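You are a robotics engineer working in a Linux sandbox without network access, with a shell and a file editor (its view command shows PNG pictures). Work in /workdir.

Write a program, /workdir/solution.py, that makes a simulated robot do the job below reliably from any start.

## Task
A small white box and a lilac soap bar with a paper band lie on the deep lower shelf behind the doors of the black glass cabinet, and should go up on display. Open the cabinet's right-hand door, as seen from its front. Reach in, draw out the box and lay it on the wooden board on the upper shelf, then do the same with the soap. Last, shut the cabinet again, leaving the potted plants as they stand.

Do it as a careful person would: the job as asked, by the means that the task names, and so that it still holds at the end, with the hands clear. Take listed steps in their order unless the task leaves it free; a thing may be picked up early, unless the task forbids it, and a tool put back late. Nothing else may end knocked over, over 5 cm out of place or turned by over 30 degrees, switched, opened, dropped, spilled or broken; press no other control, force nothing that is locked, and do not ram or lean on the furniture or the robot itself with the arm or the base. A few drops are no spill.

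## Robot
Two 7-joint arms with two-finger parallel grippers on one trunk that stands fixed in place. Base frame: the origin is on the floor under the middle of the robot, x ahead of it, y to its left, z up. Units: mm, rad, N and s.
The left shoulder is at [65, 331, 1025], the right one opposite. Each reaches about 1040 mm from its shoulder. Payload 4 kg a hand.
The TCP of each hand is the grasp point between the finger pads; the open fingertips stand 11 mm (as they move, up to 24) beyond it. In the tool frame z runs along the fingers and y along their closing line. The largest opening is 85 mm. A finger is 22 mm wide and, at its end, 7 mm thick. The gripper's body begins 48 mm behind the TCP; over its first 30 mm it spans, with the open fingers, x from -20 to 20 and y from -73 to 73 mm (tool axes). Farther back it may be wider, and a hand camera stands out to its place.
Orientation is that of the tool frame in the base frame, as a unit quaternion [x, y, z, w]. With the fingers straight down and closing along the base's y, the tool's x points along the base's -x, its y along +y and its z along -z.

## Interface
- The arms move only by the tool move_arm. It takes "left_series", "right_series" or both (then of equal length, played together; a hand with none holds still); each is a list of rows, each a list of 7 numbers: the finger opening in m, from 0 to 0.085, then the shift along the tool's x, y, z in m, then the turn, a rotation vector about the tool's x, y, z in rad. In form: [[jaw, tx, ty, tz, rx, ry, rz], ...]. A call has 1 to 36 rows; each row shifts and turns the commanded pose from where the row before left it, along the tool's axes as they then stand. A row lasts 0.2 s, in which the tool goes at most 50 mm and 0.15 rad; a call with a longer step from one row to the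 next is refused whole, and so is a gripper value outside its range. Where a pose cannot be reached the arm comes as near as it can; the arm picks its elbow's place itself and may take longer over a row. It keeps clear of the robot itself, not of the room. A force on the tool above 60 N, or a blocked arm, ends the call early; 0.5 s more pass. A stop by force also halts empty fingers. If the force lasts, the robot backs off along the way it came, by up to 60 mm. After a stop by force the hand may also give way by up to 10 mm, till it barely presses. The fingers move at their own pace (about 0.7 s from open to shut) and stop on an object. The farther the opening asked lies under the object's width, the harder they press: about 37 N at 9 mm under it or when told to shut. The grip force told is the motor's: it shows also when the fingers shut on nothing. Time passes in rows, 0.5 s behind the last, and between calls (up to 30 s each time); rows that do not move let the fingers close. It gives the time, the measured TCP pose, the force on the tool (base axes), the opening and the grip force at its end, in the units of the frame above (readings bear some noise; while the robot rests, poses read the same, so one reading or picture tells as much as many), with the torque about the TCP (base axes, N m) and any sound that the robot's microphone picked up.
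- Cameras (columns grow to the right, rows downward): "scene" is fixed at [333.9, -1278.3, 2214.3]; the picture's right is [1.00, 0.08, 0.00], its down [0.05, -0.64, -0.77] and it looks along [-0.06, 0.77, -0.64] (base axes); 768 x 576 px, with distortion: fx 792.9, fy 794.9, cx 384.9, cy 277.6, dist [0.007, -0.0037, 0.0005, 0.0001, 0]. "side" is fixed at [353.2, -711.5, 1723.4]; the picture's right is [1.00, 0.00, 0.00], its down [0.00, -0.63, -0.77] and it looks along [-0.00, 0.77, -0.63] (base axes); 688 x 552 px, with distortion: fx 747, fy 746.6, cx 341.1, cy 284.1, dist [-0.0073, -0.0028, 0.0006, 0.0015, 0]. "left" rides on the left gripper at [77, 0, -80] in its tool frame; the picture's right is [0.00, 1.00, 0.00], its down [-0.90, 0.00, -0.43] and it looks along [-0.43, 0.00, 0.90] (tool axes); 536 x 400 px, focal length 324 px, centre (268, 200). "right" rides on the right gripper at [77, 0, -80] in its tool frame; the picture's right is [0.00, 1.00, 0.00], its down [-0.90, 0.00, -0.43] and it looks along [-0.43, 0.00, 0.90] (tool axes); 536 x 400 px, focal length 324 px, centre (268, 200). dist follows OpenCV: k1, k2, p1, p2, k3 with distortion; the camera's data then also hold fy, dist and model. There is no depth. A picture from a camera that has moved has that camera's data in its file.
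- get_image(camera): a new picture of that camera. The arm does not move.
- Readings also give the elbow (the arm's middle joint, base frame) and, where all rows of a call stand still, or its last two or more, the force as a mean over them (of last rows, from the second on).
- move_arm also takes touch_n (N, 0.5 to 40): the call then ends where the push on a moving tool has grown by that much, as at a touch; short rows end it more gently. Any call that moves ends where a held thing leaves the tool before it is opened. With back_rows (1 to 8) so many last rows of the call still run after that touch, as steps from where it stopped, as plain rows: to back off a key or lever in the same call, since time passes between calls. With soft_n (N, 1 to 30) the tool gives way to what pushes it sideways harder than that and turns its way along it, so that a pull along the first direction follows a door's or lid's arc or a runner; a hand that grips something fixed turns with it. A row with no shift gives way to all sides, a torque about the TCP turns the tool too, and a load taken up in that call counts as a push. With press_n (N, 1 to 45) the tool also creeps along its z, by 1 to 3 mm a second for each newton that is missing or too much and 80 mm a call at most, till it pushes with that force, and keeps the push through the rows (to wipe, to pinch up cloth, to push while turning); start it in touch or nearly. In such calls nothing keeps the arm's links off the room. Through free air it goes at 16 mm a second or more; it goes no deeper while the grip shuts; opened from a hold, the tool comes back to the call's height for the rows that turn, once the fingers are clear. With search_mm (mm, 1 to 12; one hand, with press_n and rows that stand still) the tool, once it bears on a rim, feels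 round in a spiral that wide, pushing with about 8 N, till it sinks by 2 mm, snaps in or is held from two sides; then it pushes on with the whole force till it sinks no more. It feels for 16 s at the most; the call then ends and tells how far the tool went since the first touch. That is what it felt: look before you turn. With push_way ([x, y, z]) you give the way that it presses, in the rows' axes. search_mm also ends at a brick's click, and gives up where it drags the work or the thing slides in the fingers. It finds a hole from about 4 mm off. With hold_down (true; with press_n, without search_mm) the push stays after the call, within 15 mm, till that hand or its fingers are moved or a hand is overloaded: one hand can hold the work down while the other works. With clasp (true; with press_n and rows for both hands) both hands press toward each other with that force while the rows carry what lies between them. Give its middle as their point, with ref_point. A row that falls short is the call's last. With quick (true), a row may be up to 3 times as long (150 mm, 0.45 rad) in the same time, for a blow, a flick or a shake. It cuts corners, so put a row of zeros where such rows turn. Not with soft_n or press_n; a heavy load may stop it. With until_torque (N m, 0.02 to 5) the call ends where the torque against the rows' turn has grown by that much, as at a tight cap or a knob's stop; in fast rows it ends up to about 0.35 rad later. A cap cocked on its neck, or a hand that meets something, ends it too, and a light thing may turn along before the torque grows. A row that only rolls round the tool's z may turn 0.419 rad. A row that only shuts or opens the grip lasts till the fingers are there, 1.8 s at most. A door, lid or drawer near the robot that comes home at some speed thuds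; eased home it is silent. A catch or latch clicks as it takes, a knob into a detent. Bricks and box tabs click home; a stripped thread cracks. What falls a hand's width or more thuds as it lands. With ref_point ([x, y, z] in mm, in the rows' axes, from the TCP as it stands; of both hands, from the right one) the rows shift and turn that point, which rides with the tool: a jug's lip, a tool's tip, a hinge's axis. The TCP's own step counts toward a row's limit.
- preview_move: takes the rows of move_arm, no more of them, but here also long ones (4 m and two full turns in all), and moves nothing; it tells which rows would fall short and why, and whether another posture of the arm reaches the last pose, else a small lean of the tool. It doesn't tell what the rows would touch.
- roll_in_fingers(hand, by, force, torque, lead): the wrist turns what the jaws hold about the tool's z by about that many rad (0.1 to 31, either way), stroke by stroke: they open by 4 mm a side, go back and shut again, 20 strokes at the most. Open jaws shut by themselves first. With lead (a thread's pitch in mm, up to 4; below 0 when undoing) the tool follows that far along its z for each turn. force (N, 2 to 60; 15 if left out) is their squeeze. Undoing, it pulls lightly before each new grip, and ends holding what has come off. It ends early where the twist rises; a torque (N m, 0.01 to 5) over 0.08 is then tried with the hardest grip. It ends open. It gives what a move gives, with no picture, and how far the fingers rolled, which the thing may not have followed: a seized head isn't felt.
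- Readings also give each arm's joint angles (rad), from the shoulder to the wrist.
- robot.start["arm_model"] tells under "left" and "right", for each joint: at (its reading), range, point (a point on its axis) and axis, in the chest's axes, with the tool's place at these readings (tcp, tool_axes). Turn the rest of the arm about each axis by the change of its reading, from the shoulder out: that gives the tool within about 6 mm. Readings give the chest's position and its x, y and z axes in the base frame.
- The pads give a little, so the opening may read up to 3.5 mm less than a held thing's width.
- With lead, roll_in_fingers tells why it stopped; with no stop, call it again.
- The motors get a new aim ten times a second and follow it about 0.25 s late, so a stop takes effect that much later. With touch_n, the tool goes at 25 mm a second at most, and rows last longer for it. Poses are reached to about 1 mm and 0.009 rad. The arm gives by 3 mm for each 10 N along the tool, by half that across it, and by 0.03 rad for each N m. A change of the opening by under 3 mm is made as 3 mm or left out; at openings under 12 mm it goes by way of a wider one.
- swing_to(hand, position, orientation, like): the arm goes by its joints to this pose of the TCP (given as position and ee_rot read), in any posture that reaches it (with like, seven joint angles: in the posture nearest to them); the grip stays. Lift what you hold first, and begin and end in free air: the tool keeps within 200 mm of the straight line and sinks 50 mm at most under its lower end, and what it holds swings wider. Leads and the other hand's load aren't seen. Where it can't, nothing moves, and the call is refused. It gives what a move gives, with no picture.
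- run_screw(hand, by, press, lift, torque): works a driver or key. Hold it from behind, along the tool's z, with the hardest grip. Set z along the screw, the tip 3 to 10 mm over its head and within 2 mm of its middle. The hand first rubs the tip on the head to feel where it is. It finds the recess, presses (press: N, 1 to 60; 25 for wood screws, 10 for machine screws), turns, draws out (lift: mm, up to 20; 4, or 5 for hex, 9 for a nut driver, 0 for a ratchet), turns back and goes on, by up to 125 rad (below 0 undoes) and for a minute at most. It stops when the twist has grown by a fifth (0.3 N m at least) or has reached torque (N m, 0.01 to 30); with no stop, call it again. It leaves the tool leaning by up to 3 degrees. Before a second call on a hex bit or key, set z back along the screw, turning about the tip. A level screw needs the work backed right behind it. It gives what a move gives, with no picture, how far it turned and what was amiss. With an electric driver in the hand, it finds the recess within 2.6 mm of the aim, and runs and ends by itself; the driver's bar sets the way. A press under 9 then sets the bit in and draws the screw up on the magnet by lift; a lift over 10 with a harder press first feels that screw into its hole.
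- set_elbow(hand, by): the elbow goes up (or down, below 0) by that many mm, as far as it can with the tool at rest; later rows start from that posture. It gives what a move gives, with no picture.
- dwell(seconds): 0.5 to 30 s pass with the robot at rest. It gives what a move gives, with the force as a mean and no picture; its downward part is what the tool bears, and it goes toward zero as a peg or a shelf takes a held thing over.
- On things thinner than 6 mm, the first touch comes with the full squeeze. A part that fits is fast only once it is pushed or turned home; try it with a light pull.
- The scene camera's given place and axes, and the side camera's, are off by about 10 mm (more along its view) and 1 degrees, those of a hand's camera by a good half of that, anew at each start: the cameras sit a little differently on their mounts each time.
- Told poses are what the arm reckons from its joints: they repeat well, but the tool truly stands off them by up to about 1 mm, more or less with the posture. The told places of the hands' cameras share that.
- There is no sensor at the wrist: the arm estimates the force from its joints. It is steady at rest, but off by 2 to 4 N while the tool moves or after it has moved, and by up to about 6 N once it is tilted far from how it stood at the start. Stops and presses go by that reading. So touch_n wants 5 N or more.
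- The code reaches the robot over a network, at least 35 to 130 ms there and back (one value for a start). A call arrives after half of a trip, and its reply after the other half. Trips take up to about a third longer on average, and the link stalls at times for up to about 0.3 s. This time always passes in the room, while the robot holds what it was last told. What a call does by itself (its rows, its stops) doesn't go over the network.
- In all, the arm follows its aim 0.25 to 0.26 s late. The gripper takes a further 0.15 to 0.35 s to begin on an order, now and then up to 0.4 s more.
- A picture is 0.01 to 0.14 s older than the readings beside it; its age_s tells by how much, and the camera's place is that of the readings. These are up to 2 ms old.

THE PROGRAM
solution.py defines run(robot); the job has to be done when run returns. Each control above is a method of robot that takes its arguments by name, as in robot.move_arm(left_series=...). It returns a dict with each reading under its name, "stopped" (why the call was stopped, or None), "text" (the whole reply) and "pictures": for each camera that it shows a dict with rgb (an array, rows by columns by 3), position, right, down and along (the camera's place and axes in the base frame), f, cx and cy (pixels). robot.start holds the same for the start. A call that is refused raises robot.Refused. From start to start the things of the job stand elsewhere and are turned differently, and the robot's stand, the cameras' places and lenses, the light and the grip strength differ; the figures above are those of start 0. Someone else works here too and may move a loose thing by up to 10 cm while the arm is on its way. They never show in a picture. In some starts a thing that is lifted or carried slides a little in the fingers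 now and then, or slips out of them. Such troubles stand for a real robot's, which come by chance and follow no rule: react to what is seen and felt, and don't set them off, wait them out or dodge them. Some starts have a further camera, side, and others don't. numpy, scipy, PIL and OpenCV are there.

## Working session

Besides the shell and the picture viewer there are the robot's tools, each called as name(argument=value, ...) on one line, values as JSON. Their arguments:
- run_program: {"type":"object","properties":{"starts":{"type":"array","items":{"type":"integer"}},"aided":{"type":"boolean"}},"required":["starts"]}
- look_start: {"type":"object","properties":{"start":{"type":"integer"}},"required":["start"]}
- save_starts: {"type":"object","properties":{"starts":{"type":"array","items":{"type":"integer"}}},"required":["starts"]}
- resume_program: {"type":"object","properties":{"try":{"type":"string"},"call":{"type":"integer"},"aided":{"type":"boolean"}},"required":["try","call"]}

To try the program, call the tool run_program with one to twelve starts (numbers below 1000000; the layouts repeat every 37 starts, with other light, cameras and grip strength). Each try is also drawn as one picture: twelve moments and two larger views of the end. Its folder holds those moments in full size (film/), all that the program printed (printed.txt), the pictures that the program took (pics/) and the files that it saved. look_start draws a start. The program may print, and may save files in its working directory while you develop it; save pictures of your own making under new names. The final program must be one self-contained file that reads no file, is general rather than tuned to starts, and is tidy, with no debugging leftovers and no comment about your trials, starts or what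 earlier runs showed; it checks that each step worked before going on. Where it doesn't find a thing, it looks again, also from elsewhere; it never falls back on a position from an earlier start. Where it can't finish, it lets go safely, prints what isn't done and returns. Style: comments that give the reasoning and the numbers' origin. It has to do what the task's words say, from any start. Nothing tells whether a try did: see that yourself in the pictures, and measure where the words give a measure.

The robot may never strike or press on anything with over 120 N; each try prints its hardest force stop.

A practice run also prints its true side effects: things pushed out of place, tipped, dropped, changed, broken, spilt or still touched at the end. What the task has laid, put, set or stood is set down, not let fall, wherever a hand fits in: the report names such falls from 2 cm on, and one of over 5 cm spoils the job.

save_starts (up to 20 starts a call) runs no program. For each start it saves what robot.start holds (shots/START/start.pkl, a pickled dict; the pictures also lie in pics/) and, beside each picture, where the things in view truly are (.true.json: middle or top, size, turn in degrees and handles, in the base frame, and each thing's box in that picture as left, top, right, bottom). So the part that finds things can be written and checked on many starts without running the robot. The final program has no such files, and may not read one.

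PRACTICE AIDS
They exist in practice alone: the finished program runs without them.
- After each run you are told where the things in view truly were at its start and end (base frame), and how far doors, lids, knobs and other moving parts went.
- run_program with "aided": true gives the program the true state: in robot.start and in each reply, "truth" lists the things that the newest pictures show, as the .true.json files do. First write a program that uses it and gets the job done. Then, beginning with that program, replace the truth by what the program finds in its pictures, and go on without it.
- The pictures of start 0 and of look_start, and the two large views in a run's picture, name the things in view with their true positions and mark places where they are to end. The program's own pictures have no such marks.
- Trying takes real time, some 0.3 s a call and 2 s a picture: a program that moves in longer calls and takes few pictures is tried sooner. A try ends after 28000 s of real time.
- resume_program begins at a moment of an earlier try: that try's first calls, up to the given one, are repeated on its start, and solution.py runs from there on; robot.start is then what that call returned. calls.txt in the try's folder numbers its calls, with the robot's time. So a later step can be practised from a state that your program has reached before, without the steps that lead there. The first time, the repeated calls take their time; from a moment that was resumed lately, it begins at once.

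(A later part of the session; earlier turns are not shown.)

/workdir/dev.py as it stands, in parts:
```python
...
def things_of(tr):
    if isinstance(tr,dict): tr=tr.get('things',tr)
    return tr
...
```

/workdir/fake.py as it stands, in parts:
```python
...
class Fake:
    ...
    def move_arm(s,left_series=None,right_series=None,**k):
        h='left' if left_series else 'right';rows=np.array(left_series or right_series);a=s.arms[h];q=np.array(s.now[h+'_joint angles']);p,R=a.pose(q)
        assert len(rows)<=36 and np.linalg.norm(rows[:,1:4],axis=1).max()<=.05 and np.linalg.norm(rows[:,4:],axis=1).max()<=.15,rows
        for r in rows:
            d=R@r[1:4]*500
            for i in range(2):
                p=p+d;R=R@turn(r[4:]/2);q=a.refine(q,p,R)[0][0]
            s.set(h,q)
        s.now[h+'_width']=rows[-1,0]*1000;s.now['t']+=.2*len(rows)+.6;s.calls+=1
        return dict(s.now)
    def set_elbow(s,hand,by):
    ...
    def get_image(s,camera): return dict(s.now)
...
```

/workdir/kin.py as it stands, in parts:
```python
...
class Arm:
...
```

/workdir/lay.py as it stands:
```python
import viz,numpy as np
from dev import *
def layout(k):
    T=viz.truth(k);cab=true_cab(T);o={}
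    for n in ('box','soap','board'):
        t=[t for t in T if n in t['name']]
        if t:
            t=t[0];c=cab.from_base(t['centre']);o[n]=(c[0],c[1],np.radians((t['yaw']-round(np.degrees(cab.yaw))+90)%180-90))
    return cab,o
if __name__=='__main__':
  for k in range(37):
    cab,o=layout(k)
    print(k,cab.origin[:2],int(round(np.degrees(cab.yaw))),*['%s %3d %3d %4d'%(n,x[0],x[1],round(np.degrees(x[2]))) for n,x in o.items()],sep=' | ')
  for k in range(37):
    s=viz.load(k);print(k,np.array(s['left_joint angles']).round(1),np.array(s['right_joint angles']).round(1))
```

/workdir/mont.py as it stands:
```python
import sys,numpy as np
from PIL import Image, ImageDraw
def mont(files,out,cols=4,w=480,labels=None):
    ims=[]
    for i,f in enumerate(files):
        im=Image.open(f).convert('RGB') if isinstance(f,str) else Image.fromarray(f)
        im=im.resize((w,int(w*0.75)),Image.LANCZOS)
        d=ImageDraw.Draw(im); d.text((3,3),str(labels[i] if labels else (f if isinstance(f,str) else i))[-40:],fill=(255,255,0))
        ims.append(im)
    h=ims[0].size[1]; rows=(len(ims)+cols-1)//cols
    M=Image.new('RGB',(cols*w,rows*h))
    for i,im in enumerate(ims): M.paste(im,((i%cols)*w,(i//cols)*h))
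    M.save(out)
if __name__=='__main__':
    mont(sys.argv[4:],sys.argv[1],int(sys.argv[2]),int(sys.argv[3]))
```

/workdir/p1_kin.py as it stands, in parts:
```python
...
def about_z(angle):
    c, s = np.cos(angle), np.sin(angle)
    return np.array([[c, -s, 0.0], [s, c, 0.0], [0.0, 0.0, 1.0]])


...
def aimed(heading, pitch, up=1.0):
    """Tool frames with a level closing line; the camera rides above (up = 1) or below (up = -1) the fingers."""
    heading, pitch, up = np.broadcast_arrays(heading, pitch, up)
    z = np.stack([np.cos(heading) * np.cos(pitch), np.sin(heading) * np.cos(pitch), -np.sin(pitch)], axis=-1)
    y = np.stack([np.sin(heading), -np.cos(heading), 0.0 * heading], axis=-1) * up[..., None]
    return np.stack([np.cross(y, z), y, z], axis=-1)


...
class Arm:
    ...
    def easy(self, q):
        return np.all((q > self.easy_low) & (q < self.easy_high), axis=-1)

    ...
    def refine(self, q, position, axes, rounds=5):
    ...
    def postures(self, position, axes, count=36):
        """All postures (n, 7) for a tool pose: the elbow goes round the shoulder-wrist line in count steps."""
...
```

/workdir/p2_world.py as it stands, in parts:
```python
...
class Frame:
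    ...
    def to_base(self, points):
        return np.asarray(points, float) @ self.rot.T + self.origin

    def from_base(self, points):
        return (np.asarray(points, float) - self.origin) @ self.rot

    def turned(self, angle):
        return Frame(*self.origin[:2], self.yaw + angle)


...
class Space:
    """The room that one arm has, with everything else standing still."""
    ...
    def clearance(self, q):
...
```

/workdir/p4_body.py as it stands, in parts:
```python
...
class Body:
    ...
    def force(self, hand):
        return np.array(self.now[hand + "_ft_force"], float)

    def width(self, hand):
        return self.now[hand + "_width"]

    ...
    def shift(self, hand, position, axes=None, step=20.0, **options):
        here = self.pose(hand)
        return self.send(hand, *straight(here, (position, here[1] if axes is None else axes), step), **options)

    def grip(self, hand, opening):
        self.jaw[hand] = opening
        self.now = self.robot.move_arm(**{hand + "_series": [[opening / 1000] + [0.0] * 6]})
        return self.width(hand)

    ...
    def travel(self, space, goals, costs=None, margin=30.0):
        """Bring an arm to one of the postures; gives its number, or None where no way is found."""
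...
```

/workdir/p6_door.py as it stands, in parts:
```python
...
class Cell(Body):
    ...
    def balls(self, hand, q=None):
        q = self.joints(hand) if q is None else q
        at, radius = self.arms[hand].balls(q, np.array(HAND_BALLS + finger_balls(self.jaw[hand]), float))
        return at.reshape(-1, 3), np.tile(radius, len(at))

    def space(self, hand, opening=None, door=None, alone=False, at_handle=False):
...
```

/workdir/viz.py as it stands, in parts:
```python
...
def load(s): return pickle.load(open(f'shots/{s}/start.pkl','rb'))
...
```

run_program(starts=[5], aided=true)

```text
start 5: the program ran to its end; ended at 54 s after 32 calls; force stops 0; side effects: none; picture: runs/010_start5/film.png
truly, at the start (base frame, mm): glass plant cabinet near door middle [529.0, -48.0, 1047.0], turned to 0.0 degrees (shut 0.0, open 105.0); tape refill box middle [784.0, 19.0, 756.0], turned -50.0 degrees; serving board middle [739.0, -56.0, 1056.0], turned -146.0 degrees; lavender soap middle [785.0, -100.0, 756.0], turned 73.0 degrees; glass plant cabinet far door middle [529.0, 288.0, 1047.0], turned to 0.0 degrees (shut 0.0, open 105.0); tiny pilea middle [657.0, 256.0, 1100.0], turned -45.0 degrees; tiny fern middle [683.0, 376.0, 1107.0], turned 160.0 degrees
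truly, at the end (base frame, mm): glass plant cabinet near door middle [529.0, -48.0, 1047.0], turned to 0.0 degrees (shut 0.0, open 105.0); tape refill box middle [784.0, 19.0, 756.0], turned -50.0 degrees; serving board middle [739.0, -56.0, 1056.0], turned -146.0 degrees; lavender soap middle [785.0, -100.0, 756.0], turned 73.0 degrees; glass plant cabinet far door middle [529.0, 288.0, 1047.0], turned to 0.0 degrees (shut 0.0, open 105.0); tiny pilea middle [657.0, 256.0, 1100.0], turned -45.0 degrees; tiny fern middle [752.0, 130.0, 1105.0], turned -43.0 degrees; tiny fern middle [683.0, 376.0, 1107.0], turned 160.0 degrees; tiny pothos middle [675.0, 129.0, 795.0], turned 51.0 degrees
truly, parts that move: glass plant cabinet near door turns from 0 (shut) to 105 (open) degrees: 0 at the start, 0 to 83.6 on the way, 0 at the end; glass plant cabinet far door turns from 0 (shut) to 105 (open) degrees: 0 at the start, 0 to 0 on the way, 0 at the end
-0.1] w 8.1 [20.9] 
angle 39 None F [ 0.7 -9.1  0. ] T [-0.1   0.34  0.13] off [ 1.3 -1.6 -0.4] w 8.1 [38.9] 
angle 57 None F [ -0.6 -10.9  -1. ] T [-0.2  -0.01 -0.22] off [ 1.  -1.7 -0.5] w 8.1 [56.9] 
angle 84 None F [ 0.8 -9.7 -1.1] T [-0.28  0.13  0.18] off [ 2.1 -1.6 -0.7] w 8.1 [83.6] 
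t: 32.8
left_position: [374.3, 335.3, 1218.6]
left_ee_rot: [0.0, 1.0, 0.0, 0.001]
left_ft_force: [0.1, 0.2, 0.4]
left_ft_torque: [0.01, 0.13, 0.05]
left_width: 85.1
left_grasp_force: 0.1
left_joint angles: [1.974, -0.503, 1.169, 1.307, 0.51, 1.993, 2.512]
left_elbow: [145.9, 508.0, 1396.0]
right_position: [209.3, -219.6, 1079.9]
right_ee_rot: [0.857, -0.346, -0.354, -0.144]
right_ft_force: [9.7, -0.2, -1.1]
right_ft_torque: [-0.28, 0.13, 0.18]
right_width: 8.1
right_grasp_force: 39.8
right_joint angles: [1.733, -0.435, 1.501, 2.011, -0.25, 1.56, -1.044]
right_elbow: [98.9, -497.0, 1409.0]
right joints allow a turn about the tool's z of: [2.443, -6.283]
chest position: [0.2, 0.0, 1024.7]
chest axes: [[1.0, 0.0, -0.0004], [0.0, 1.0, 0.0001], [0.0004, -0.0001, 1.0]]
23.7
[83.6]
8.1
angle 60 None F [  1.6 -15.1  -4.9] T [-0.58  0.11  0.29] off [-1.9 -1.6 -0.4] w 8.1 [60.5] 
angle 36 None F [  0.1 -17.2  -4.1] T [-0.19  0.03 -0.07] off [-2.8 -1.4 -0.2] w 8.1 [36.7] 
angle 18 None F [  0.  -18.   -4.3] T [ 0.09  0.08 -0.04] off [-2.2 -1.2  0.2] w 8.1 [18.6] 
angle 3 None F [ -0.1 -17.9  -1.6] T [-0.3  -0.02 -0.08] off [-1.9 -0.6  0.6] w 8.1 [3.6] 
angle 1 None F [  1.5 -18.7  -2.2] T [ 0.02 -0.04 -0.13] off [ 0.1 -0.2  0.6] w 8.1 [1.2] 
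angle 0 None F [  6.2 -16.2  -2.9] T [ 0.05 -0.1   0.05] off [2.3 0.1 0.4] w 8.1 [0.1] 
angle 0 None F [  6.1 -16.7  -2.5] T [ 0.05 -0.11  0.04] off [ 0.8 -0.1  0.4] w 8.1 [0.1] 
t: 50.5
left_position: [374.2, 334.8, 1218.7]
left_ee_rot: [0.0, 1.0, 0.0, 0.001]
left_ft_force: [-1.3, 2.8, 0.9]
left_ft_torque: [-0.31, -0.13, -0.02]
left_width: 85.1
left_grasp_force: 0.1
left_joint angles: [1.974, -0.503, 1.169, 1.307, 0.51, 1.993, 2.512]
left_elbow: [145.9, 508.0, 1396.0]
right_position: [484.1, 98.2, 1081.0]
right_ee_rot: [-0.353, 0.852, 0.147, 0.357]
right_ft_force: [6.1, -16.7, -2.5]
right_ft_torque: [0.05, -0.11, 0.04]
right_width: 8.1
right_grasp_force: 39.9
right_joint angles: [1.499, 0.307, 0.923, 1.801, -0.763, 0.442, -2.475]
right_elbow: [77.1, -198.9, 1423.9]
right joints allow a turn about the tool's z of: [0.873, -6.283]
chest position: [0.2, -0.5, 1024.7]
chest axes: [[1.0, 0.0, -0.0003], [0.0, 1.0, 0.0005], [0.0003, -0.0005, 1.0]]
```

```bash
cd /workdir && head -40 runs/010_start5/printed.txt | cut -c1-400; ls runs/010_start5/pics; python3 mont.py tmp/m.png 3 536 runs/010_start5/pics/*.png
```

```text
{'stopped': None, 'text': 'every row is in reach', 'every row is in reach': ''}
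(59, 18, 7) [-0.96  -0.785 -0.611  0.611]
  path right share 1.0 rounds 49 cost 2114 t 0.0
   rows 5 miss 6 [-0.    0.   -0.01 -0.    0.    0.   -0.  ]
   rows 24 miss 12 [-0.02 -0.   -0.01  0.   -0.   -0.    0.  ]
   rows 24 miss 20 [ 0.02  0.    0.03  0.   -0.02  0.    0.02]
   rows 13 miss 26 [ 0.02  0.01  0.04 -0.   -0.03  0.01  0.03]
pitch 0.7853981633974483 -1.0 0.07997581367821827 18.2
None [-2.1 -1.2 -1.2]
width 8.1 [-1.2 -2.6 -1.1]
angle 1 None F [ 7.2  0.8 -1.1] T [ 0.39 -0.29 -0.11] off [ 4.5 -0.7  0.3] w 8.1 [0.3] 
angle 2 None F [-0.3 -5.6 -0.4] T [ 0.09  0.06 -0.09] off [-3.3 -1.7  0.2] w 8.1 [2.7] 
angle 4 None F [-0.9 -8.1  1. ] T [ 0.17  0.01 -0.02] off [ 0.3 -1.1  0.1] w 8.1 [4.0] 
angle 21 None F [ 0.8 -9.3 -1.7] T [0.2  0.06 0.06] off [ 1.2 -1.4 -0.1] w 8.1 [20.9] 
angle 39 None F [ 0.7 -9.1  0. ] T [-0.1   0.34  0.13] off [ 1.3 -1.6 -0.4] w 8.1 [38.9] 
angle 57 None F [ -0.6 -10.9  -1. ] T [-0.2  -0.01 -0.22] off [ 1.  -1.7 -0.5] w 8.1 [56.9] 
angle 84 None F [ 0.8 -9.7 -1.1] T [-0.28  0.13  0.18] off [ 2.1 -1.6 -0.7] w 8.1 [83.6] 
t: 32.8
left_position: [374.3, 335.3, 1218.6]
left_ee_rot: [0.0, 1.0, 0.0, 0.001]
left_ft_force: [0.1, 0.2, 0.4]
left_ft_torque: [0.01, 0.13, 0.05]
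left_width: 85.1
left_grasp_force: 0.1
left_joint angles: [1.974, -0.503, 1.169, 1.307, 0.51, 1.993, 2.512]
left_elbow: [145.9, 508.0, 1396.0]
right_position: [209.3, -219.6, 1079.9]
right_ee_rot: [0.857, -0.346, -0.354, -0.144]
right_ft_force: [9.7, -0.2, -1.1]
right_ft_torque: [-0.28, 0.13, 0.18]
right_width: 8.1
right_grasp_force: 39.8
right_joint angles: [1.733, -0.435, 1.501, 2.011, -0.25, 1.56, -1.044]
right_elbow: [98.9, -497.0, 1409.0]
right joints allow a turn about the tool's z of: [2.443, -6.283]
chest position: [0.2, 0.0, 1024.7]
chest axes: [[1.0, 0.0, -0.0004], [0.0, 1.0, 0.0001], [0.0004, -0.0001, 1.0]]
23.7
[83.6]
8.1
000_left.json
000_left.png
000_right.json
000_right.png
000_scene.json
000_scene.png
000_side.json
000_side.png
008_right.json
008_right.png
011_right.json
011_right.png
013_right.json
013_right.png
023_right.json
023_right.png
024_scene.json
024_scene.png
028_scene.json
028_scene.png
```

View /workdir/tmp/m.png

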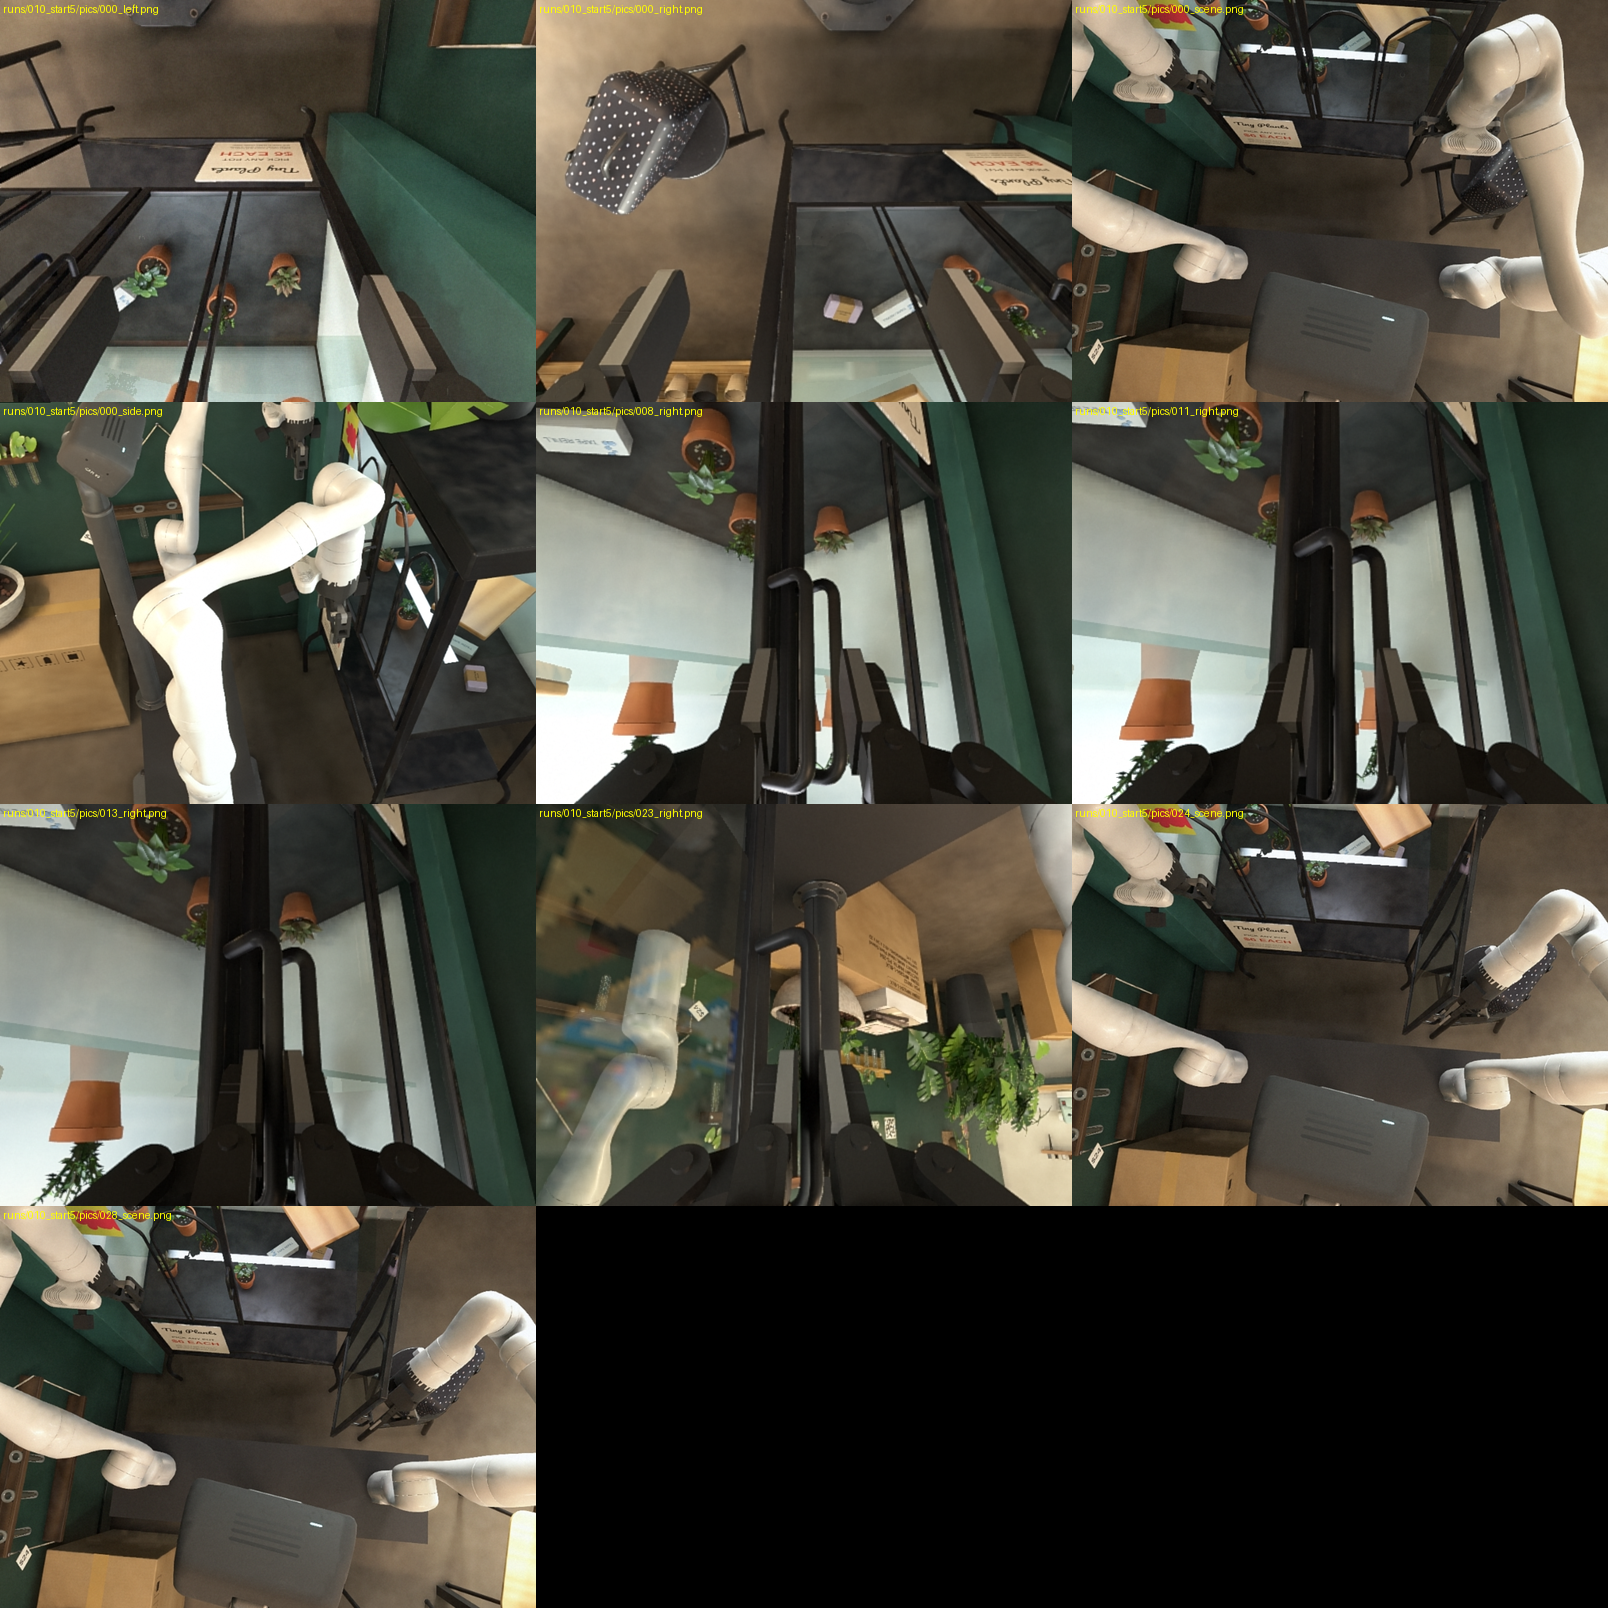

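```bash
cd /workdir && cat runs/010_start5/calls.txt | sed -n 18,28p
cat > solution.py <<'E'
import sys,pickle,time;sys.path.insert(0,'/workdir')
from p6_door import *
from dev import true_cab,things_of
import viz,os
def run(robot):
    print(robot.start.keys())
    if 'arm_model' not in robot.start: robot.start['arm_model']=pickle.load(open('/workdir/shots/5/start.pkl','rb'))['arm_model']
    c=Cell(robot);c.cabinet=cab=Frame(523,-216,0);c.door=np.radians(83.6);c.jaw['right']=0;h='left';arm=c.arms[h];P=np.radians(35)
    def pose(p,az,pitch=P): return cab.to_base(p),cab.rot@aimed(np.radians(az),pitch)
    def goto(p,az,pitch=P):
        G=arm.postures(*pose(p,az,pitch),48);sp=c.space(h);G=G[arm.easy(G)];r=sp.clearance(G);G=G[r>min(25,r.max()-3)];print('goto',len(G),r.max())
        G2,ok=arm.refine(G,*pose((280,220,790),5),12);ok&=arm.easy(G2)&(sp.clearance(G2)>10);print(ok.sum())
        c.travel(sp,G[ok])
    def state(tag,pic=False):
        T=things_of(robot.get_image(camera=h if pic else 'scene')['truth'])
        print(tag,'F',c.force(h),'w',c.width(h),c.now[h+'_grasp_force'],'tcp',cab.from_base(c.pose(h)[0]).round(1),[(t['name'][-4:],cab.from_base(t['centre']).round().tolist(),t['yaw'],t['tilt']) for t in T if 'box' in t['name'] or 'soap' in t['name']])
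        return {t['name'].split()[-1]:(cab.from_base(t['centre']),np.radians(t['yaw'])) for t in T if 'yaw' in t}
    try:
        goto((130,170,860),0,np.radians(28));S=state('view',True)
        # drag the leftmost corner
        c.jaw[h]=0
        ctr,yaw=S['box'];cs=np.array([[a*50,b*20,0] for a in(1,-1) for b in (1,-1)])@about_z(yaw).T+ctr;k=cs[np.argmax(cs[:,1])]
        print('corner',k)
        p=np.array([k[0]-13+2,k[1]+16,743+28])
        print(c.shift(h,*pose(p+[-20,0,32],5)),c.shift(h,*pose(p,5),step=8));state('down',True)
        for i in range(4):
            p=p+[-6,-12,0];print(c.shift(h,*pose(p,5),step=5));S=state('push',True)
        p=p+[0,8,0];c.shift(h,*pose(p,5));c.shift(h,*pose(p+[-20,0,34],5))
    finally:
        pickle.dump(c.log,open('log.pkl','wb'))
E
```

```text
18 32.9 s get_image
19 33.0 s get_image
20 34.7 s move_arm
21 38.3 s dwell
22 38.4 s get_image
23 39.7 s move_arm
24 41.9 s move_arm
25 44.1 s move_arm
26 45.9 s move_arm
27 47.8 s move_arm
28 48.9 s move_arm
```

resume_program(try="010_start5", call=22, aided=true)

```text
start 5: the program crashed; ended at 38 s after 0 calls; force stops 0; side effects: none; picture: runs/011_start5/film.png
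truly, at the start (base frame, mm): glass plant cabinet near door middle [529.0, -48.0, 1047.0], turned to 0.0 degrees (shut 0.0, open 105.0); tape refill box middle [784.0, 19.0, 756.0], turned -50.0 degrees; serving board middle [739.0, -56.0, 1056.0], turned -146.0 degrees; lavender soap middle [785.0, -100.0, 756.0], turned 73.0 degrees; glass plant cabinet far door middle [529.0, 288.0, 1047.0], turned to 0.0 degrees (shut 0.0, open 105.0); tiny pilea middle [657.0, 256.0, 1100.0], turned -45.0 degrees; tiny fern middle [683.0, 376.0, 1107.0], turned 160.0 degrees
truly, at the end (base frame, mm): glass plant cabinet near door middle [356.0, -192.0, 1047.0], turned to 83.6 degrees (shut 0.0, open 105.0); tape refill box middle [784.0, 19.0, 756.0], turned -50.0 degrees; serving board middle [739.0, -56.0, 1056.0], turned -146.0 degrees; lavender soap middle [785.0, -100.0, 756.0], turned 73.0 degrees; glass plant cabinet far door middle [529.0, 288.0, 1047.0], turned to 0.0 degrees (shut 0.0, open 105.0); tiny pilea middle [657.0, 256.0, 1100.0], turned -45.0 degrees; tiny fern middle [683.0, 376.0, 1107.0], turned 160.0 degrees
truly, parts that move: glass plant cabinet near door turns from 0 (shut) to 105 (open) degrees: 0 at the start, 0 to 83.6 on the way, 83.6 at the end; glass plant cabinet far door turns from 0 (shut) to 105 (open) degrees: 0 at the start, 0 to 0 on the way, 0 at the end
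dict_keys(['stopped', 'text', 't', 'left_position', 'left_ee_rot', 'left_ft_force', 'left_ft_torque', 'left_width', 'left_grasp_force', 'left_joint angles', 'left_elbow', 'right_position', 'right_ee_rot', 'right_ft_force', 'right_ft_torque', 'right_width', 'right_grasp_force', 'right_joint angles', 'right_elbow', 'chest position', 'chest axes', 'taken', 'truth', 'pictures', 'arm_model'])
goto 64 51.4556884765625
0
Traceback (most recent call last):
  File "solution.py", line 19, in run
    goto((130,170,860),0,np.radians(28));S=state('view',True)
    ~~~~^^^^^^^^^^^^^^^^^^^^^^^^^^^^^^^^
  File "solution.py", line 13, in goto
    c.travel(sp,G[ok])
    ~~~~~~~~^^^^^^^^^^
  File "/workdir/p4_body.py", line 89, in travel
    plan = search.run(rounds)
  File "/workdir/p3_plan.py", line 111, in run
    joins += self.join(side, nodes, np.argmin(sweeps(tree.q[nodes], other.q) + self.rng.uniform(0.1, 0.9, (24, 1)) * other.cost, axis=1))
                                    ~~~~~~~~~^^^^^^^^^^^^^^^^^^^^^^^^^^^^^^^^^^^^^^^^^^^^^^^^^^^^^^^^^^^^^^^^^^^^^^^^^^^^^^^^^^^^^^^^^^^
ValueError: attempt to get argmin of an empty sequence
```

```bash
cd /workdir && cat > t_map.py <<'E'
import sys,time,viz,lay
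from p6_door import *
np.set_printoptions(precision=2,suppress=True,linewidth=170)
for s,door in ((0,85),(2,85),(5,85),(6,55),(10,95),(34,90),(7,90),(1,90),(24,90),(9,90)):
    st=viz.load(s);cab,o=lay.layout(s);arms={h:Arm(st,h) for h in ('left','right')};Q={h:np.array(st[h+'_joint angles']) for h in arms}
    for h,oh in (('left','right'),('right','left')):
      for pitch,easy in ((35,1),(35,0),(41,1)):
        arm=arms[h];at,r=arms[oh].balls(Q[oh],np.array(HAND_BALLS,float));at,r=at[0,:5],r[:5]
        sp=Space(arm,[(cab,np.concatenate([CABINET[1:],FAR_HANDLE,ROOM])),(cab.turned(np.radians(door)),np.concatenate([DOOR,NEAR_HANDLE]))],(at,r),60,touchable=[(cab,CABINET[:1]-[0,0,6])])
        out=[]
        for P in ((230,215,769),(300,215,769),(270,170,769),(220,100,769),(310,100,769),(120,130,1089),(300,130,1089)):
            ok=[]
            for az in range(-70,71,5):
                G=arm.postures(cab.to_base(P),cab.rot@aimed(np.radians(az),np.radians(pitch)),24)
                if easy: G=G[arm.easy(G)]
                if len(G) and sp.clearance(G).max()>10: ok.append(az)
            out.append('%4d..%-4d'%(min(ok),max(ok)) if ok else '    --    ')
        if any('..' in x for x in out): print(s,h[0],pitch,easy,*out)
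E
OMP_NUM_THREADS=1 python3 t_map.py
```

```text
0 l 35 1   -5..35     -5..40    -25..25    -60..5     -60..10    -45..10    -50..15  
0 l 35 0   -5..35     -5..40    -25..25    -60..5     -60..10    -45..10    -50..15  
0 l 41 1   -5..40     -5..40    -40..30    -70..5     -70..10    -45..10    -50..15  
0 r 35 1     --         --         --         --         --      -40..5        --    
0 r 35 0     --         --         --         --         --      -40..5        --    
0 r 41 1     --         --         --         --         --      -35..10       --    
2 l 35 1   -5..35     -5..40    -30..25    -60..5     -60..10    -45..10    -55..15  
2 l 35 0   -5..35     -5..40    -30..25    -60..5     -60..10    -45..10    -55..15  
2 l 41 1   -5..40     -5..20    -35..30    -70..5     -70..10    -45..10    -35..15  
2 r 35 1     --         --         --         --         --      -10..-5       --    
2 r 35 0     --         --         --         --         --      -10..-5       --    
5 l 35 1   -5..35     -5..30    -25..25    -50..5     -50..10    -45..10    -40..5   
5 l 35 0   -5..35     -5..30    -25..25    -50..5     -50..10    -45..10    -40..10  
5 l 41 1   -5..40     -5..30    -30..25    -65..5     -50..5     -45..10    -40..0   
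5 r 35 1   -5..15       --         --      -35..0        --      -45..5        --    
5 r 35 0   -5..15       --         --      -35..0        --      -45..5        --    
5 r 41 1   -5..10       --         --      -25..-10      --      -45..10       --    
6 l 35 1   -5..20     -5..10    -20..5     -40..-5    -30..-15   -45..-15   -20..-20 
6 l 35 0   -5..20     -5..10    -20..5     -40..-5    -30..-15   -45..-15   -20..-20 
6 l 41 1   -5..20     -5..10    -20..5     -45..-5       --      -40..-10      --    
6 r 35 1     --         --         --         --         --      -45..-15      --    
6 r 35 0     --         --         --         --         --      -45..-15      --    
6 r 41 1     --         --         --         --         --      -45..-15      --    
10 l 35 1   -5..25     -5..15    -25..10    -45..5     -35..-15   -45..15    -25..-25 
10 l 35 0   -5..25     -5..15    -25..10    -45..5     -35..-15   -45..15    -30..-20 
10 l 41 1   -5..25     -5..10    -25..10    -50..5        --      -40..15       --    
10 r 35 1   -5..35     -5..35    -25..25    -60..5     -40..10    -45..15    -30..15  
10 r 35 0   -5..35     -5..35    -25..25    -60..5     -40..10    -45..15    -30..15  
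10 r 41 1   -5..40     -5..40    -35..25    -60..5     -40..10    -45..15    -25..15  
34 l 35 1   -5..5      -5..-5    -20..-10   -40..-20      --      -45..-5       --    
34 l 35 0   -5..10     -5..-5    -20..-10   -40..-15      --      -45..-5       --    
34 l 41 1   -5..5        --         --      -40..-25      --      -40..-10      --    
34 r 35 1   -5..35     -5..40    -30..25    -60..5     -60..10    -45..10    -55..15  
34 r 35 0   -5..35     -5..40    -30..25    -60..5     -60..10    -45..10    -55..15  
34 r 41 1   -5..40     -5..40    -30..30    -50..5     -65..10    -45..10    -40..15  
7 l 35 1   -5..35     -5..35    -25..25    -45..5     -60..10    -45..10    -40..15  
7 l 35 0   -5..35     -5..35    -25..25    -45..5     -60..10    -45..10    -40..15  
7 l 41 1   -5..40     -5..40    -30..30    -60..5     -70..10    -45..15    -45..15  
7 r 35 1   -5..35     -5..15    -25..25    -45..5        --      -45..10       --    
7 r 35 0   -5..35     -5..15    -25..25    -45..5     -10..0     -45..10       --    
7 r 41 1   -5..40       --      -25..20    -45..5        --      -45..10       --    
1 l 35 1   -5..35     -5..40    -25..25    -60..5     -60..10    -45..10    -55..15  
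1 l 35 0   -5..35     -5..40    -25..25    -60..5     -60..10    -45..10    -55..15  
1 l 41 1   -5..40     -5..40    -40..30    -70..5     -70..10    -45..15    -40..15  
1 r 35 1     --         --         --         --         --        0..10       --    
1 r 35 0     --         --         --         --         --        0..10       --    
24 l 35 1   -5..35     -5..40    -25..25    -50..5     -60..10    -45..10    -50..15  
24 l 35 0   -5..35     -5..40    -25..25    -50..5     -60..10    -45..10    -50..15  
24 l 41 1   -5..40     -5..40    -35..30    -70..5     -70..10    -45..15    -45..15  
24 r 35 1   -5..25       --         --      -30..5        --      -45..10       --    
24 r 35 0   -5..30       --         --      -30..5        --      -45..10       --    
24 r 41 1   -5..20       --         --      -25..5        --      -40..10       --    
9 l 35 1   -5..35     -5..40    -25..25    -50..5     -60..10    -45..10    -55..15  
9 l 35 0   -5..35     -5..40    -25..25    -50..5     -60..10    -45..10    -55..15  
9 l 41 1   -5..40     -5..40    -35..30    -70..5     -70..10    -40..15    -40..15  
9 r 35 1   -5..35     -5..15    -25..25    -45..5     -10..5     -45..10       --    
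9 r 35 0   -5..35     -5..20    -25..25    -45..5     -10..5     -45..10       --    
9 r 41 1   -5..40       --      -20..25    -40..5        --      -45..10       --    
```

```bash
cd /workdir && python3 - <<'E'
s=open('solution.py').read()
s=s.replace("        G2,ok=arm.refine(G,*pose((280,220,790),5),12);ok&=arm.easy(G2)&(sp.clearance(G2)>10);print(ok.sum())\n        c.travel(sp,G[ok])\n","        print(c.travel(sp,G,margin=25))\n")
s=s.replace("print(c.shift(h,*pose(p+[-20,0,32],5)),c.shift(h,*pose(p,5),step=8))","goto(p+[-20,0,32],5);print(c.shift(h,*pose(p,5),step=8))")
s=s.replace("c.jaw[h]=0\n","c.grip(h,0)\n").replace("    print(robot.start.keys())\n","")
open('solution.py','w').write(s)
E
python3 -c "
from p6_door import *
import viz,pickle
st=viz.load(5);a=Arm(st,'left');cab=Frame(523,-216,0)
for v in (220,250,280,300):
  for az in (0,5,15,25):
    G=a.postures(cab.to_base((230,v,771)),aimed(np.radians(az),np.radians(35)),48);G=G[a.easy(G)]
    print(v,az,len(G),[Space(a,[],None,0,touchable=[(cab,CABINET[i:i+1])]).clearance(G).max().round() for i in (0,7,8,10)])
"
```

```text
220 0 73 [np.float64(20.0), np.float64(93.0), np.float64(71.0), np.float64(34.0)]
220 5 70 [np.float64(20.0), np.float64(93.0), np.float64(90.0), np.float64(39.0)]
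220 15 92 [np.float64(20.0), np.float64(89.0), np.float64(126.0), np.float64(50.0)]
220 25 93 [np.float64(20.0), np.float64(78.0), np.float64(154.0), np.float64(61.0)]
250 0 76 [np.float64(20.0), np.float64(93.0), np.float64(41.0), np.float64(4.0)]
250 5 74 [np.float64(20.0), np.float64(93.0), np.float64(61.0), np.float64(9.0)]
250 15 77 [np.float64(20.0), np.float64(89.0), np.float64(96.0), np.float64(20.0)]
250 25 88 [np.float64(20.0), np.float64(80.0), np.float64(128.0), np.float64(31.0)]
280 0 75 [np.float64(20.0), np.float64(93.0), np.float64(11.0), np.float64(-26.0)]
280 5 73 [np.float64(20.0), np.float64(93.0), np.float64(31.0), np.float64(-21.0)]
280 15 72 [np.float64(20.0), np.float64(89.0), np.float64(67.0), np.float64(-10.0)]
280 25 86 [np.float64(20.0), np.float64(81.0), np.float64(101.0), np.float64(1.0)]
300 0 76 [np.float64(20.0), np.float64(93.0), np.float64(-9.0), np.float64(-46.0)]
300 5 76 [np.float64(20.0), np.float64(93.0), np.float64(11.0), np.float64(-41.0)]
300 15 68 [np.float64(20.0), np.float64(89.0), np.float64(48.0), np.float64(-30.0)]
300 25 82 [np.float64(20.0), np.float64(82.0), np.float64(82.0), np.float64(-19.0)]
```

```bash
cd /workdir && python3 - <<'E'
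s=open('solution.py').read()
i=s.index("        # drag the leftmost");j=s.index("    finally")
s=s[:i]+'''        c.grip(h,0)
        ctr,yaw=S['box'];a=np.array([np.cos(yaw),np.sin(yaw),0]);k=ctr-27*a*np.sign(a[0]);AZ=15
        p=k-13.3*aimed(np.radians(AZ),0.)[:,2];p[2]=791.8
        goto(p+[0,0,15],AZ);state('above',True)
        for z in (6,3,1.5,0,-1,-2):
            c.shift(h,*pose(p+[0,0,z],AZ));state('z %.1f'%z)
        d=np.array([np.cos(np.radians(-150)),np.sin(np.radians(-150)),0])
        for i in range(4):
            R=c.pose(h)[1];row=np.r_[0,R.T@d*.005,0,0,0].tolist()
            c.now=robot.move_arm(left_series=[row]*4);S=state('drag',i==3)
        c.shift(h,*pose(cab.from_base(c.pose(h)[0])+[0,0,30],AZ));S=state('up')
'''+s[j:]
open('solution.py','w').write(s)
E
```

```text
(no output)
```

resume_program(try="010_start5", call=22, aided=true)

```text
start 5: the program ran to its end; ended at 78 s after 30 calls; force stops 0; side effects: none; picture: runs/012_start5/film.png
truly, at the start (base frame, mm): glass plant cabinet near door middle [529.0, -48.0, 1047.0], turned to 0.0 degrees (shut 0.0, open 105.0); tape refill box middle [784.0, 19.0, 756.0], turned -50.0 degrees; serving board middle [739.0, -56.0, 1056.0], turned -146.0 degrees; lavender soap middle [785.0, -100.0, 756.0], turned 73.0 degrees; glass plant cabinet far door middle [529.0, 288.0, 1047.0], turned to 0.0 degrees (shut 0.0, open 105.0); tiny pilea middle [657.0, 256.0, 1100.0], turned -45.0 degrees; tiny fern middle [683.0, 376.0, 1107.0], turned 160.0 degrees
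truly, at the end (base frame, mm): glass plant cabinet near door middle [356.0, -192.0, 1047.0], turned to 83.6 degrees (shut 0.0, open 105.0); tape refill box middle [828.0, -12.0, 756.0], turned -49.0 degrees; serving board middle [739.0, -56.0, 1056.0], turned -146.0 degrees; lavender soap middle [785.0, -100.0, 756.0], turned 73.0 degrees; tiny pothos middle [675.0, 129.0, 795.0], turned 51.0 degrees; tiny fern middle [768.0, 254.0, 799.0], turned -49.0 degrees; tiny fern middle [752.0, 130.0, 1105.0], turned -43.0 degrees; tiny pilea middle [657.0, 256.0, 1100.0], turned -45.0 degrees; tiny succulent middle [697.0, 377.0, 778.0], turned 7.0 degrees; glass plant cabinet far door middle [529.0, 288.0, 1047.0], turned to 0.0 degrees (shut 0.0, open 105.0)
truly, parts that move: glass plant cabinet near door turns from 0 (shut) to 105 (open) degrees: 0 at the start, 0 to 83.6 on the way, 83.6 at the end; glass plant cabinet far door turns from 0 (shut) to 105 (open) degrees: 0 at the start, 0 to 0 on the way, 0 at the end
goto 64 51.4556884765625
  path left share 1.0 rounds 27 cost 3251 t 38.4
   rows 5 miss 4 [ 0.    0.    0.01 -0.   -0.01  0.    0.  ]
   rows 24 miss 13 [-0.02 -0.   -0.02  0.    0.   -0.01 -0.  ]
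   rows 24 miss 6 [-0.01  0.   -0.01 -0.   -0.    0.    0.01]
   rows 22 miss 17 [ 0.    0.01  0.01 -0.    0.04 -0.   -0.04]
28
view F [0.2 1.8 0.2] w 85.1 0.0 tcp [130.1 168.4 859.5] [(' box', [261.0, 235.0, 756.0], -50.0, 0), ('soap', [262.0, 116.0, 756.0], 73.0, 0)]
goto 56 8.84228515625
  path left share 1.0 rounds 16 cost 962 t 60.0
   rows 19 miss 10 [ 0.    0.    0.01  0.   -0.02 -0.01  0.01]
5
above F [-0.6  0.5  0.6] w 0.0 32.1 tcp [231.2 251.5 806.1] [(' box', [305.0, 204.0, 756.0], -49.0, 0), ('soap', [262.0, 116.0, 756.0], 73.0, 0)]
z 6.0 F [-2.2  2.2  0.1] w 0.0 32.1 tcp [229.9 253.  797.7] [(' box', [305.0, 204.0, 756.0], -49.0, 0), ('soap', [262.0, 116.0, 756.0], 73.0, 0)]
z 3.0 F [-3.   2.6  1.1] w 0.0 32.3 tcp [231.4 252.2 794.8] [(' box', [305.0, 204.0, 756.0], -49.0, 0), ('soap', [262.0, 116.0, 756.0], 73.0, 0)]
z 1.5 F [-0.3  1.2 -1.6] w 0.0 32.2 tcp [231.1 252.  793.3] [(' box', [305.0, 204.0, 756.0], -49.0, 0), ('soap', [262.0, 116.0, 756.0], 73.0, 0)]
z 0.0 F [-0.2  1.3  0.8] w 0.0 32.5 tcp [230.9 251.8 791. ] [(' box', [305.0, 204.0, 756.0], -49.0, 0), ('soap', [262.0, 116.0, 756.0], 73.0, 0)]
z -1.0 F [-0.4  0.8  2.1] w 0.0 31.7 tcp [231.  251.8 791.5] [(' box', [305.0, 204.0, 756.0], -49.0, 0), ('soap', [262.0, 116.0, 756.0], 73.0, 0)]
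z -2.0 F [-1.3  1.5  2.8] w 0.0 32.3 tcp [229.5 252.9 789.7] [(' box', [305.0, 204.0, 756.0], -49.0, 0), ('soap', [262.0, 116.0, 756.0], 73.0, 0)]
drag F [-1.7  2.   0.4] w 0.0 32.2 tcp [212.9 243.  790.3] [(' box', [305.0, 204.0, 756.0], -49.0, 0), ('soap', [262.0, 116.0, 756.0], 73.0, 0)]
drag F [-0.3  2.3  1. ] w 0.0 31.5 tcp [195.3 233.  789.8] [(' box', [305.0, 204.0, 756.0], -49.0, 0), ('soap', [262.0, 116.0, 756.0], 73.0, 0)]
drag F [-1.2  0.3  0.4] w 0.0 32.1 tcp [177.5 223.1 790. ] [(' box', [305.0, 204.0, 756.0], -49.0, 0), ('soap', [262.0, 116.0, 756.0], 73.0, 0)]
drag F [-2.3  0.9 -1.9] w 0.0 32.3 tcp [159.6 212.1 789.9] [(' box', [305.0, 204.0, 756.0], -49.0, 0), ('soap', [262.0, 116.0, 756.0], 73.0, 0)]
up F [-0.4  1.8 -1. ] w 0.0 31.8 tcp [160.2 212.7 819.7] [(' box', [305.0, 204.0, 756.0], -49.0, 0), ('soap', [262.0, 116.0, 756.0], 73.0, 0)]
```

```bash
cd /workdir && d=$(ls -d runs/* | tail -1); echo $d; cat $d/printed.txt | cut -c1-250; python3 mont.py tmp/m.png 3 536 $d/pics/*left.png
```

```text
runs/012_start5
goto 64 51.4556884765625
  path left share 1.0 rounds 27 cost 3251 t 38.4
   rows 5 miss 4 [ 0.    0.    0.01 -0.   -0.01  0.    0.  ]
   rows 24 miss 13 [-0.02 -0.   -0.02  0.    0.   -0.01 -0.  ]
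   rows 24 miss 6 [-0.01  0.   -0.01 -0.   -0.    0.    0.01]
   rows 22 miss 17 [ 0.    0.01  0.01 -0.    0.04 -0.   -0.04]
28
view F [0.2 1.8 0.2] w 85.1 0.0 tcp [130.1 168.4 859.5] [(' box', [261.0, 235.0, 756.0], -50.0, 0), ('soap', [262.0, 116.0, 756.0], 73.0, 0)]
goto 56 8.84228515625
  path left share 1.0 rounds 16 cost 962 t 60.0
   rows 19 miss 10 [ 0.    0.    0.01  0.   -0.02 -0.01  0.01]
5
above F [-0.6  0.5  0.6] w 0.0 32.1 tcp [231.2 251.5 806.1] [(' box', [305.0, 204.0, 756.0], -49.0, 0), ('soap', [262.0, 116.0, 756.0], 73.0, 0)]
z 6.0 F [-2.2  2.2  0.1] w 0.0 32.1 tcp [229.9 253.  797.7] [(' box', [305.0, 204.0, 756.0], -49.0, 0), ('soap', [262.0, 116.0, 756.0], 73.0, 0)]
z 3.0 F [-3.   2.6  1.1] w 0.0 32.3 tcp [231.4 252.2 794.8] [(' box', [305.0, 204.0, 756.0], -49.0, 0), ('soap', [262.0, 116.0, 756.0], 73.0, 0)]
z 1.5 F [-0.3  1.2 -1.6] w 0.0 32.2 tcp [231.1 252.  793.3] [(' box', [305.0, 204.0, 756.0], -49.0, 0), ('soap', [262.0, 116.0, 756.0], 73.0, 0)]
z 0.0 F [-0.2  1.3  0.8] w 0.0 32.5 tcp [230.9 251.8 791. ] [(' box', [305.0, 204.0, 756.0], -49.0, 0), ('soap', [262.0, 116.0, 756.0], 73.0, 0)]
z -1.0 F [-0.4  0.8  2.1] w 0.0 31.7 tcp [231.  251.8 791.5] [(' box', [305.0, 204.0, 756.0], -49.0, 0), ('soap', [262.0, 116.0, 756.0], 73.0, 0)]
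z -2.0 F [-1.3  1.5  2.8] w 0.0 32.3 tcp [229.5 252.9 789.7] [(' box', [305.0, 204.0, 756.0], -49.0, 0), ('soap', [262.0, 116.0, 756.0], 73.0, 0)]
drag F [-1.7  2.   0.4] w 0.0 32.2 tcp [212.9 243.  790.3] [(' box', [305.0, 204.0, 756.0], -49.0, 0), ('soap', [262.0, 116.0, 756.0], 73.0, 0)]
drag F [-0.3  2.3  1. ] w 0.0 31.5 tcp [195.3 233.  789.8] [(' box', [305.0, 204.0, 756.0], -49.0, 0), ('soap', [262.0, 116.0, 756.0], 73.0, 0)]
drag F [-1.2  0.3  0.4] w 0.0 32.1 tcp [177.5 223.1 790. ] [(' box', [305.0, 204.0, 756.0], -49.0, 0), ('soap', [262.0, 116.0, 756.0], 73.0, 0)]
drag F [-2.3  0.9 -1.9] w 0.0 32.3 tcp [159.6 212.1 789.9] [(' box', [305.0, 204.0, 756.0], -49.0, 0), ('soap', [262.0, 116.0, 756.0], 73.0, 0)]
up F [-0.4  1.8 -1. ] w 0.0 31.8 tcp [160.2 212.7 819.7] [(' box', [305.0, 204.0, 756.0], -49.0, 0), ('soap', [262.0, 116.0, 756.0], 73.0, 0)]
```

View /workdir/tmp/m.png

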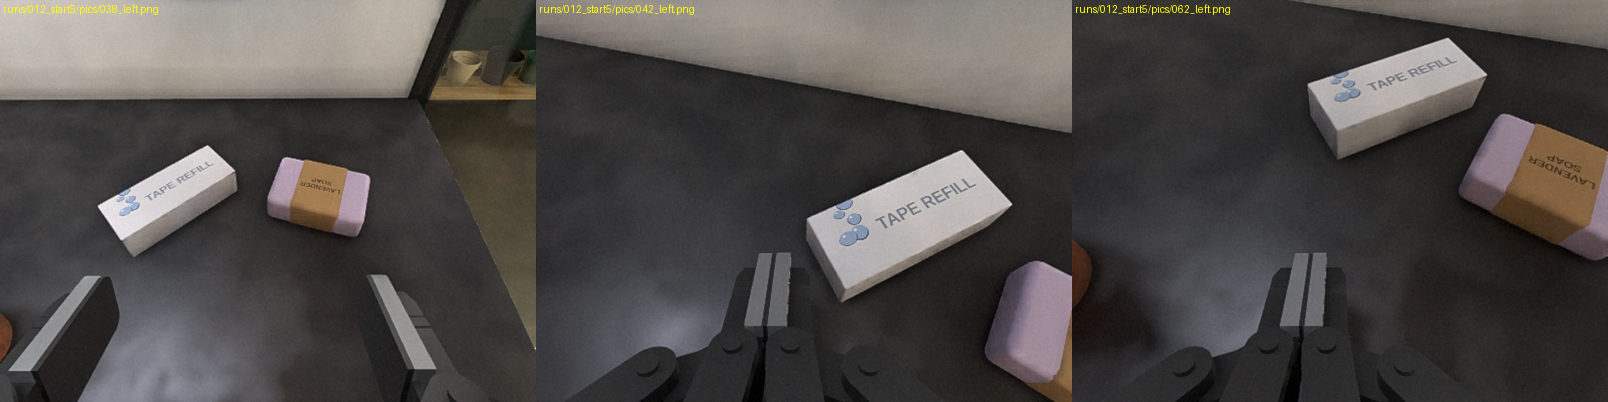

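```bash
cd /workdir && python3 - <<'E'
s=open('solution.py').read()
i=s.index("        ctr,yaw=S['box']");j=s.index("        for z in")
s=s[:i]+'''        for i in range(2):
            ctr,yaw=S['box'];a=np.array([np.cos(yaw),np.sin(yaw),0]);k=ctr-27*a*np.sign(a[0]);AZ=15
            p=k-13.3*aimed(np.radians(AZ),0.)[:,2];p[2]=791.8
            goto(p+[0,0,15],AZ);S=state('above',True)
'''+s[j:]
s=s.replace("for z in (6,3,1.5,0,-1,-2):\n            c.shift(h,*pose(p+[0,0,z],AZ));state('z %.1f'%z)",
"c.shift(h,*pose(p+[0,0,4],AZ));state('z')\n        for z in range(6):\n            c.now=robot.move_arm(left_series=[np.r_[0,c.pose(h)[1].T@[0,0,-.001],0,0,0].tolist()]);state('z %d'%z)")
s=s.replace("-150","-160")
open('solution.py','w').write(s)
E
```

```text
(no output)
```

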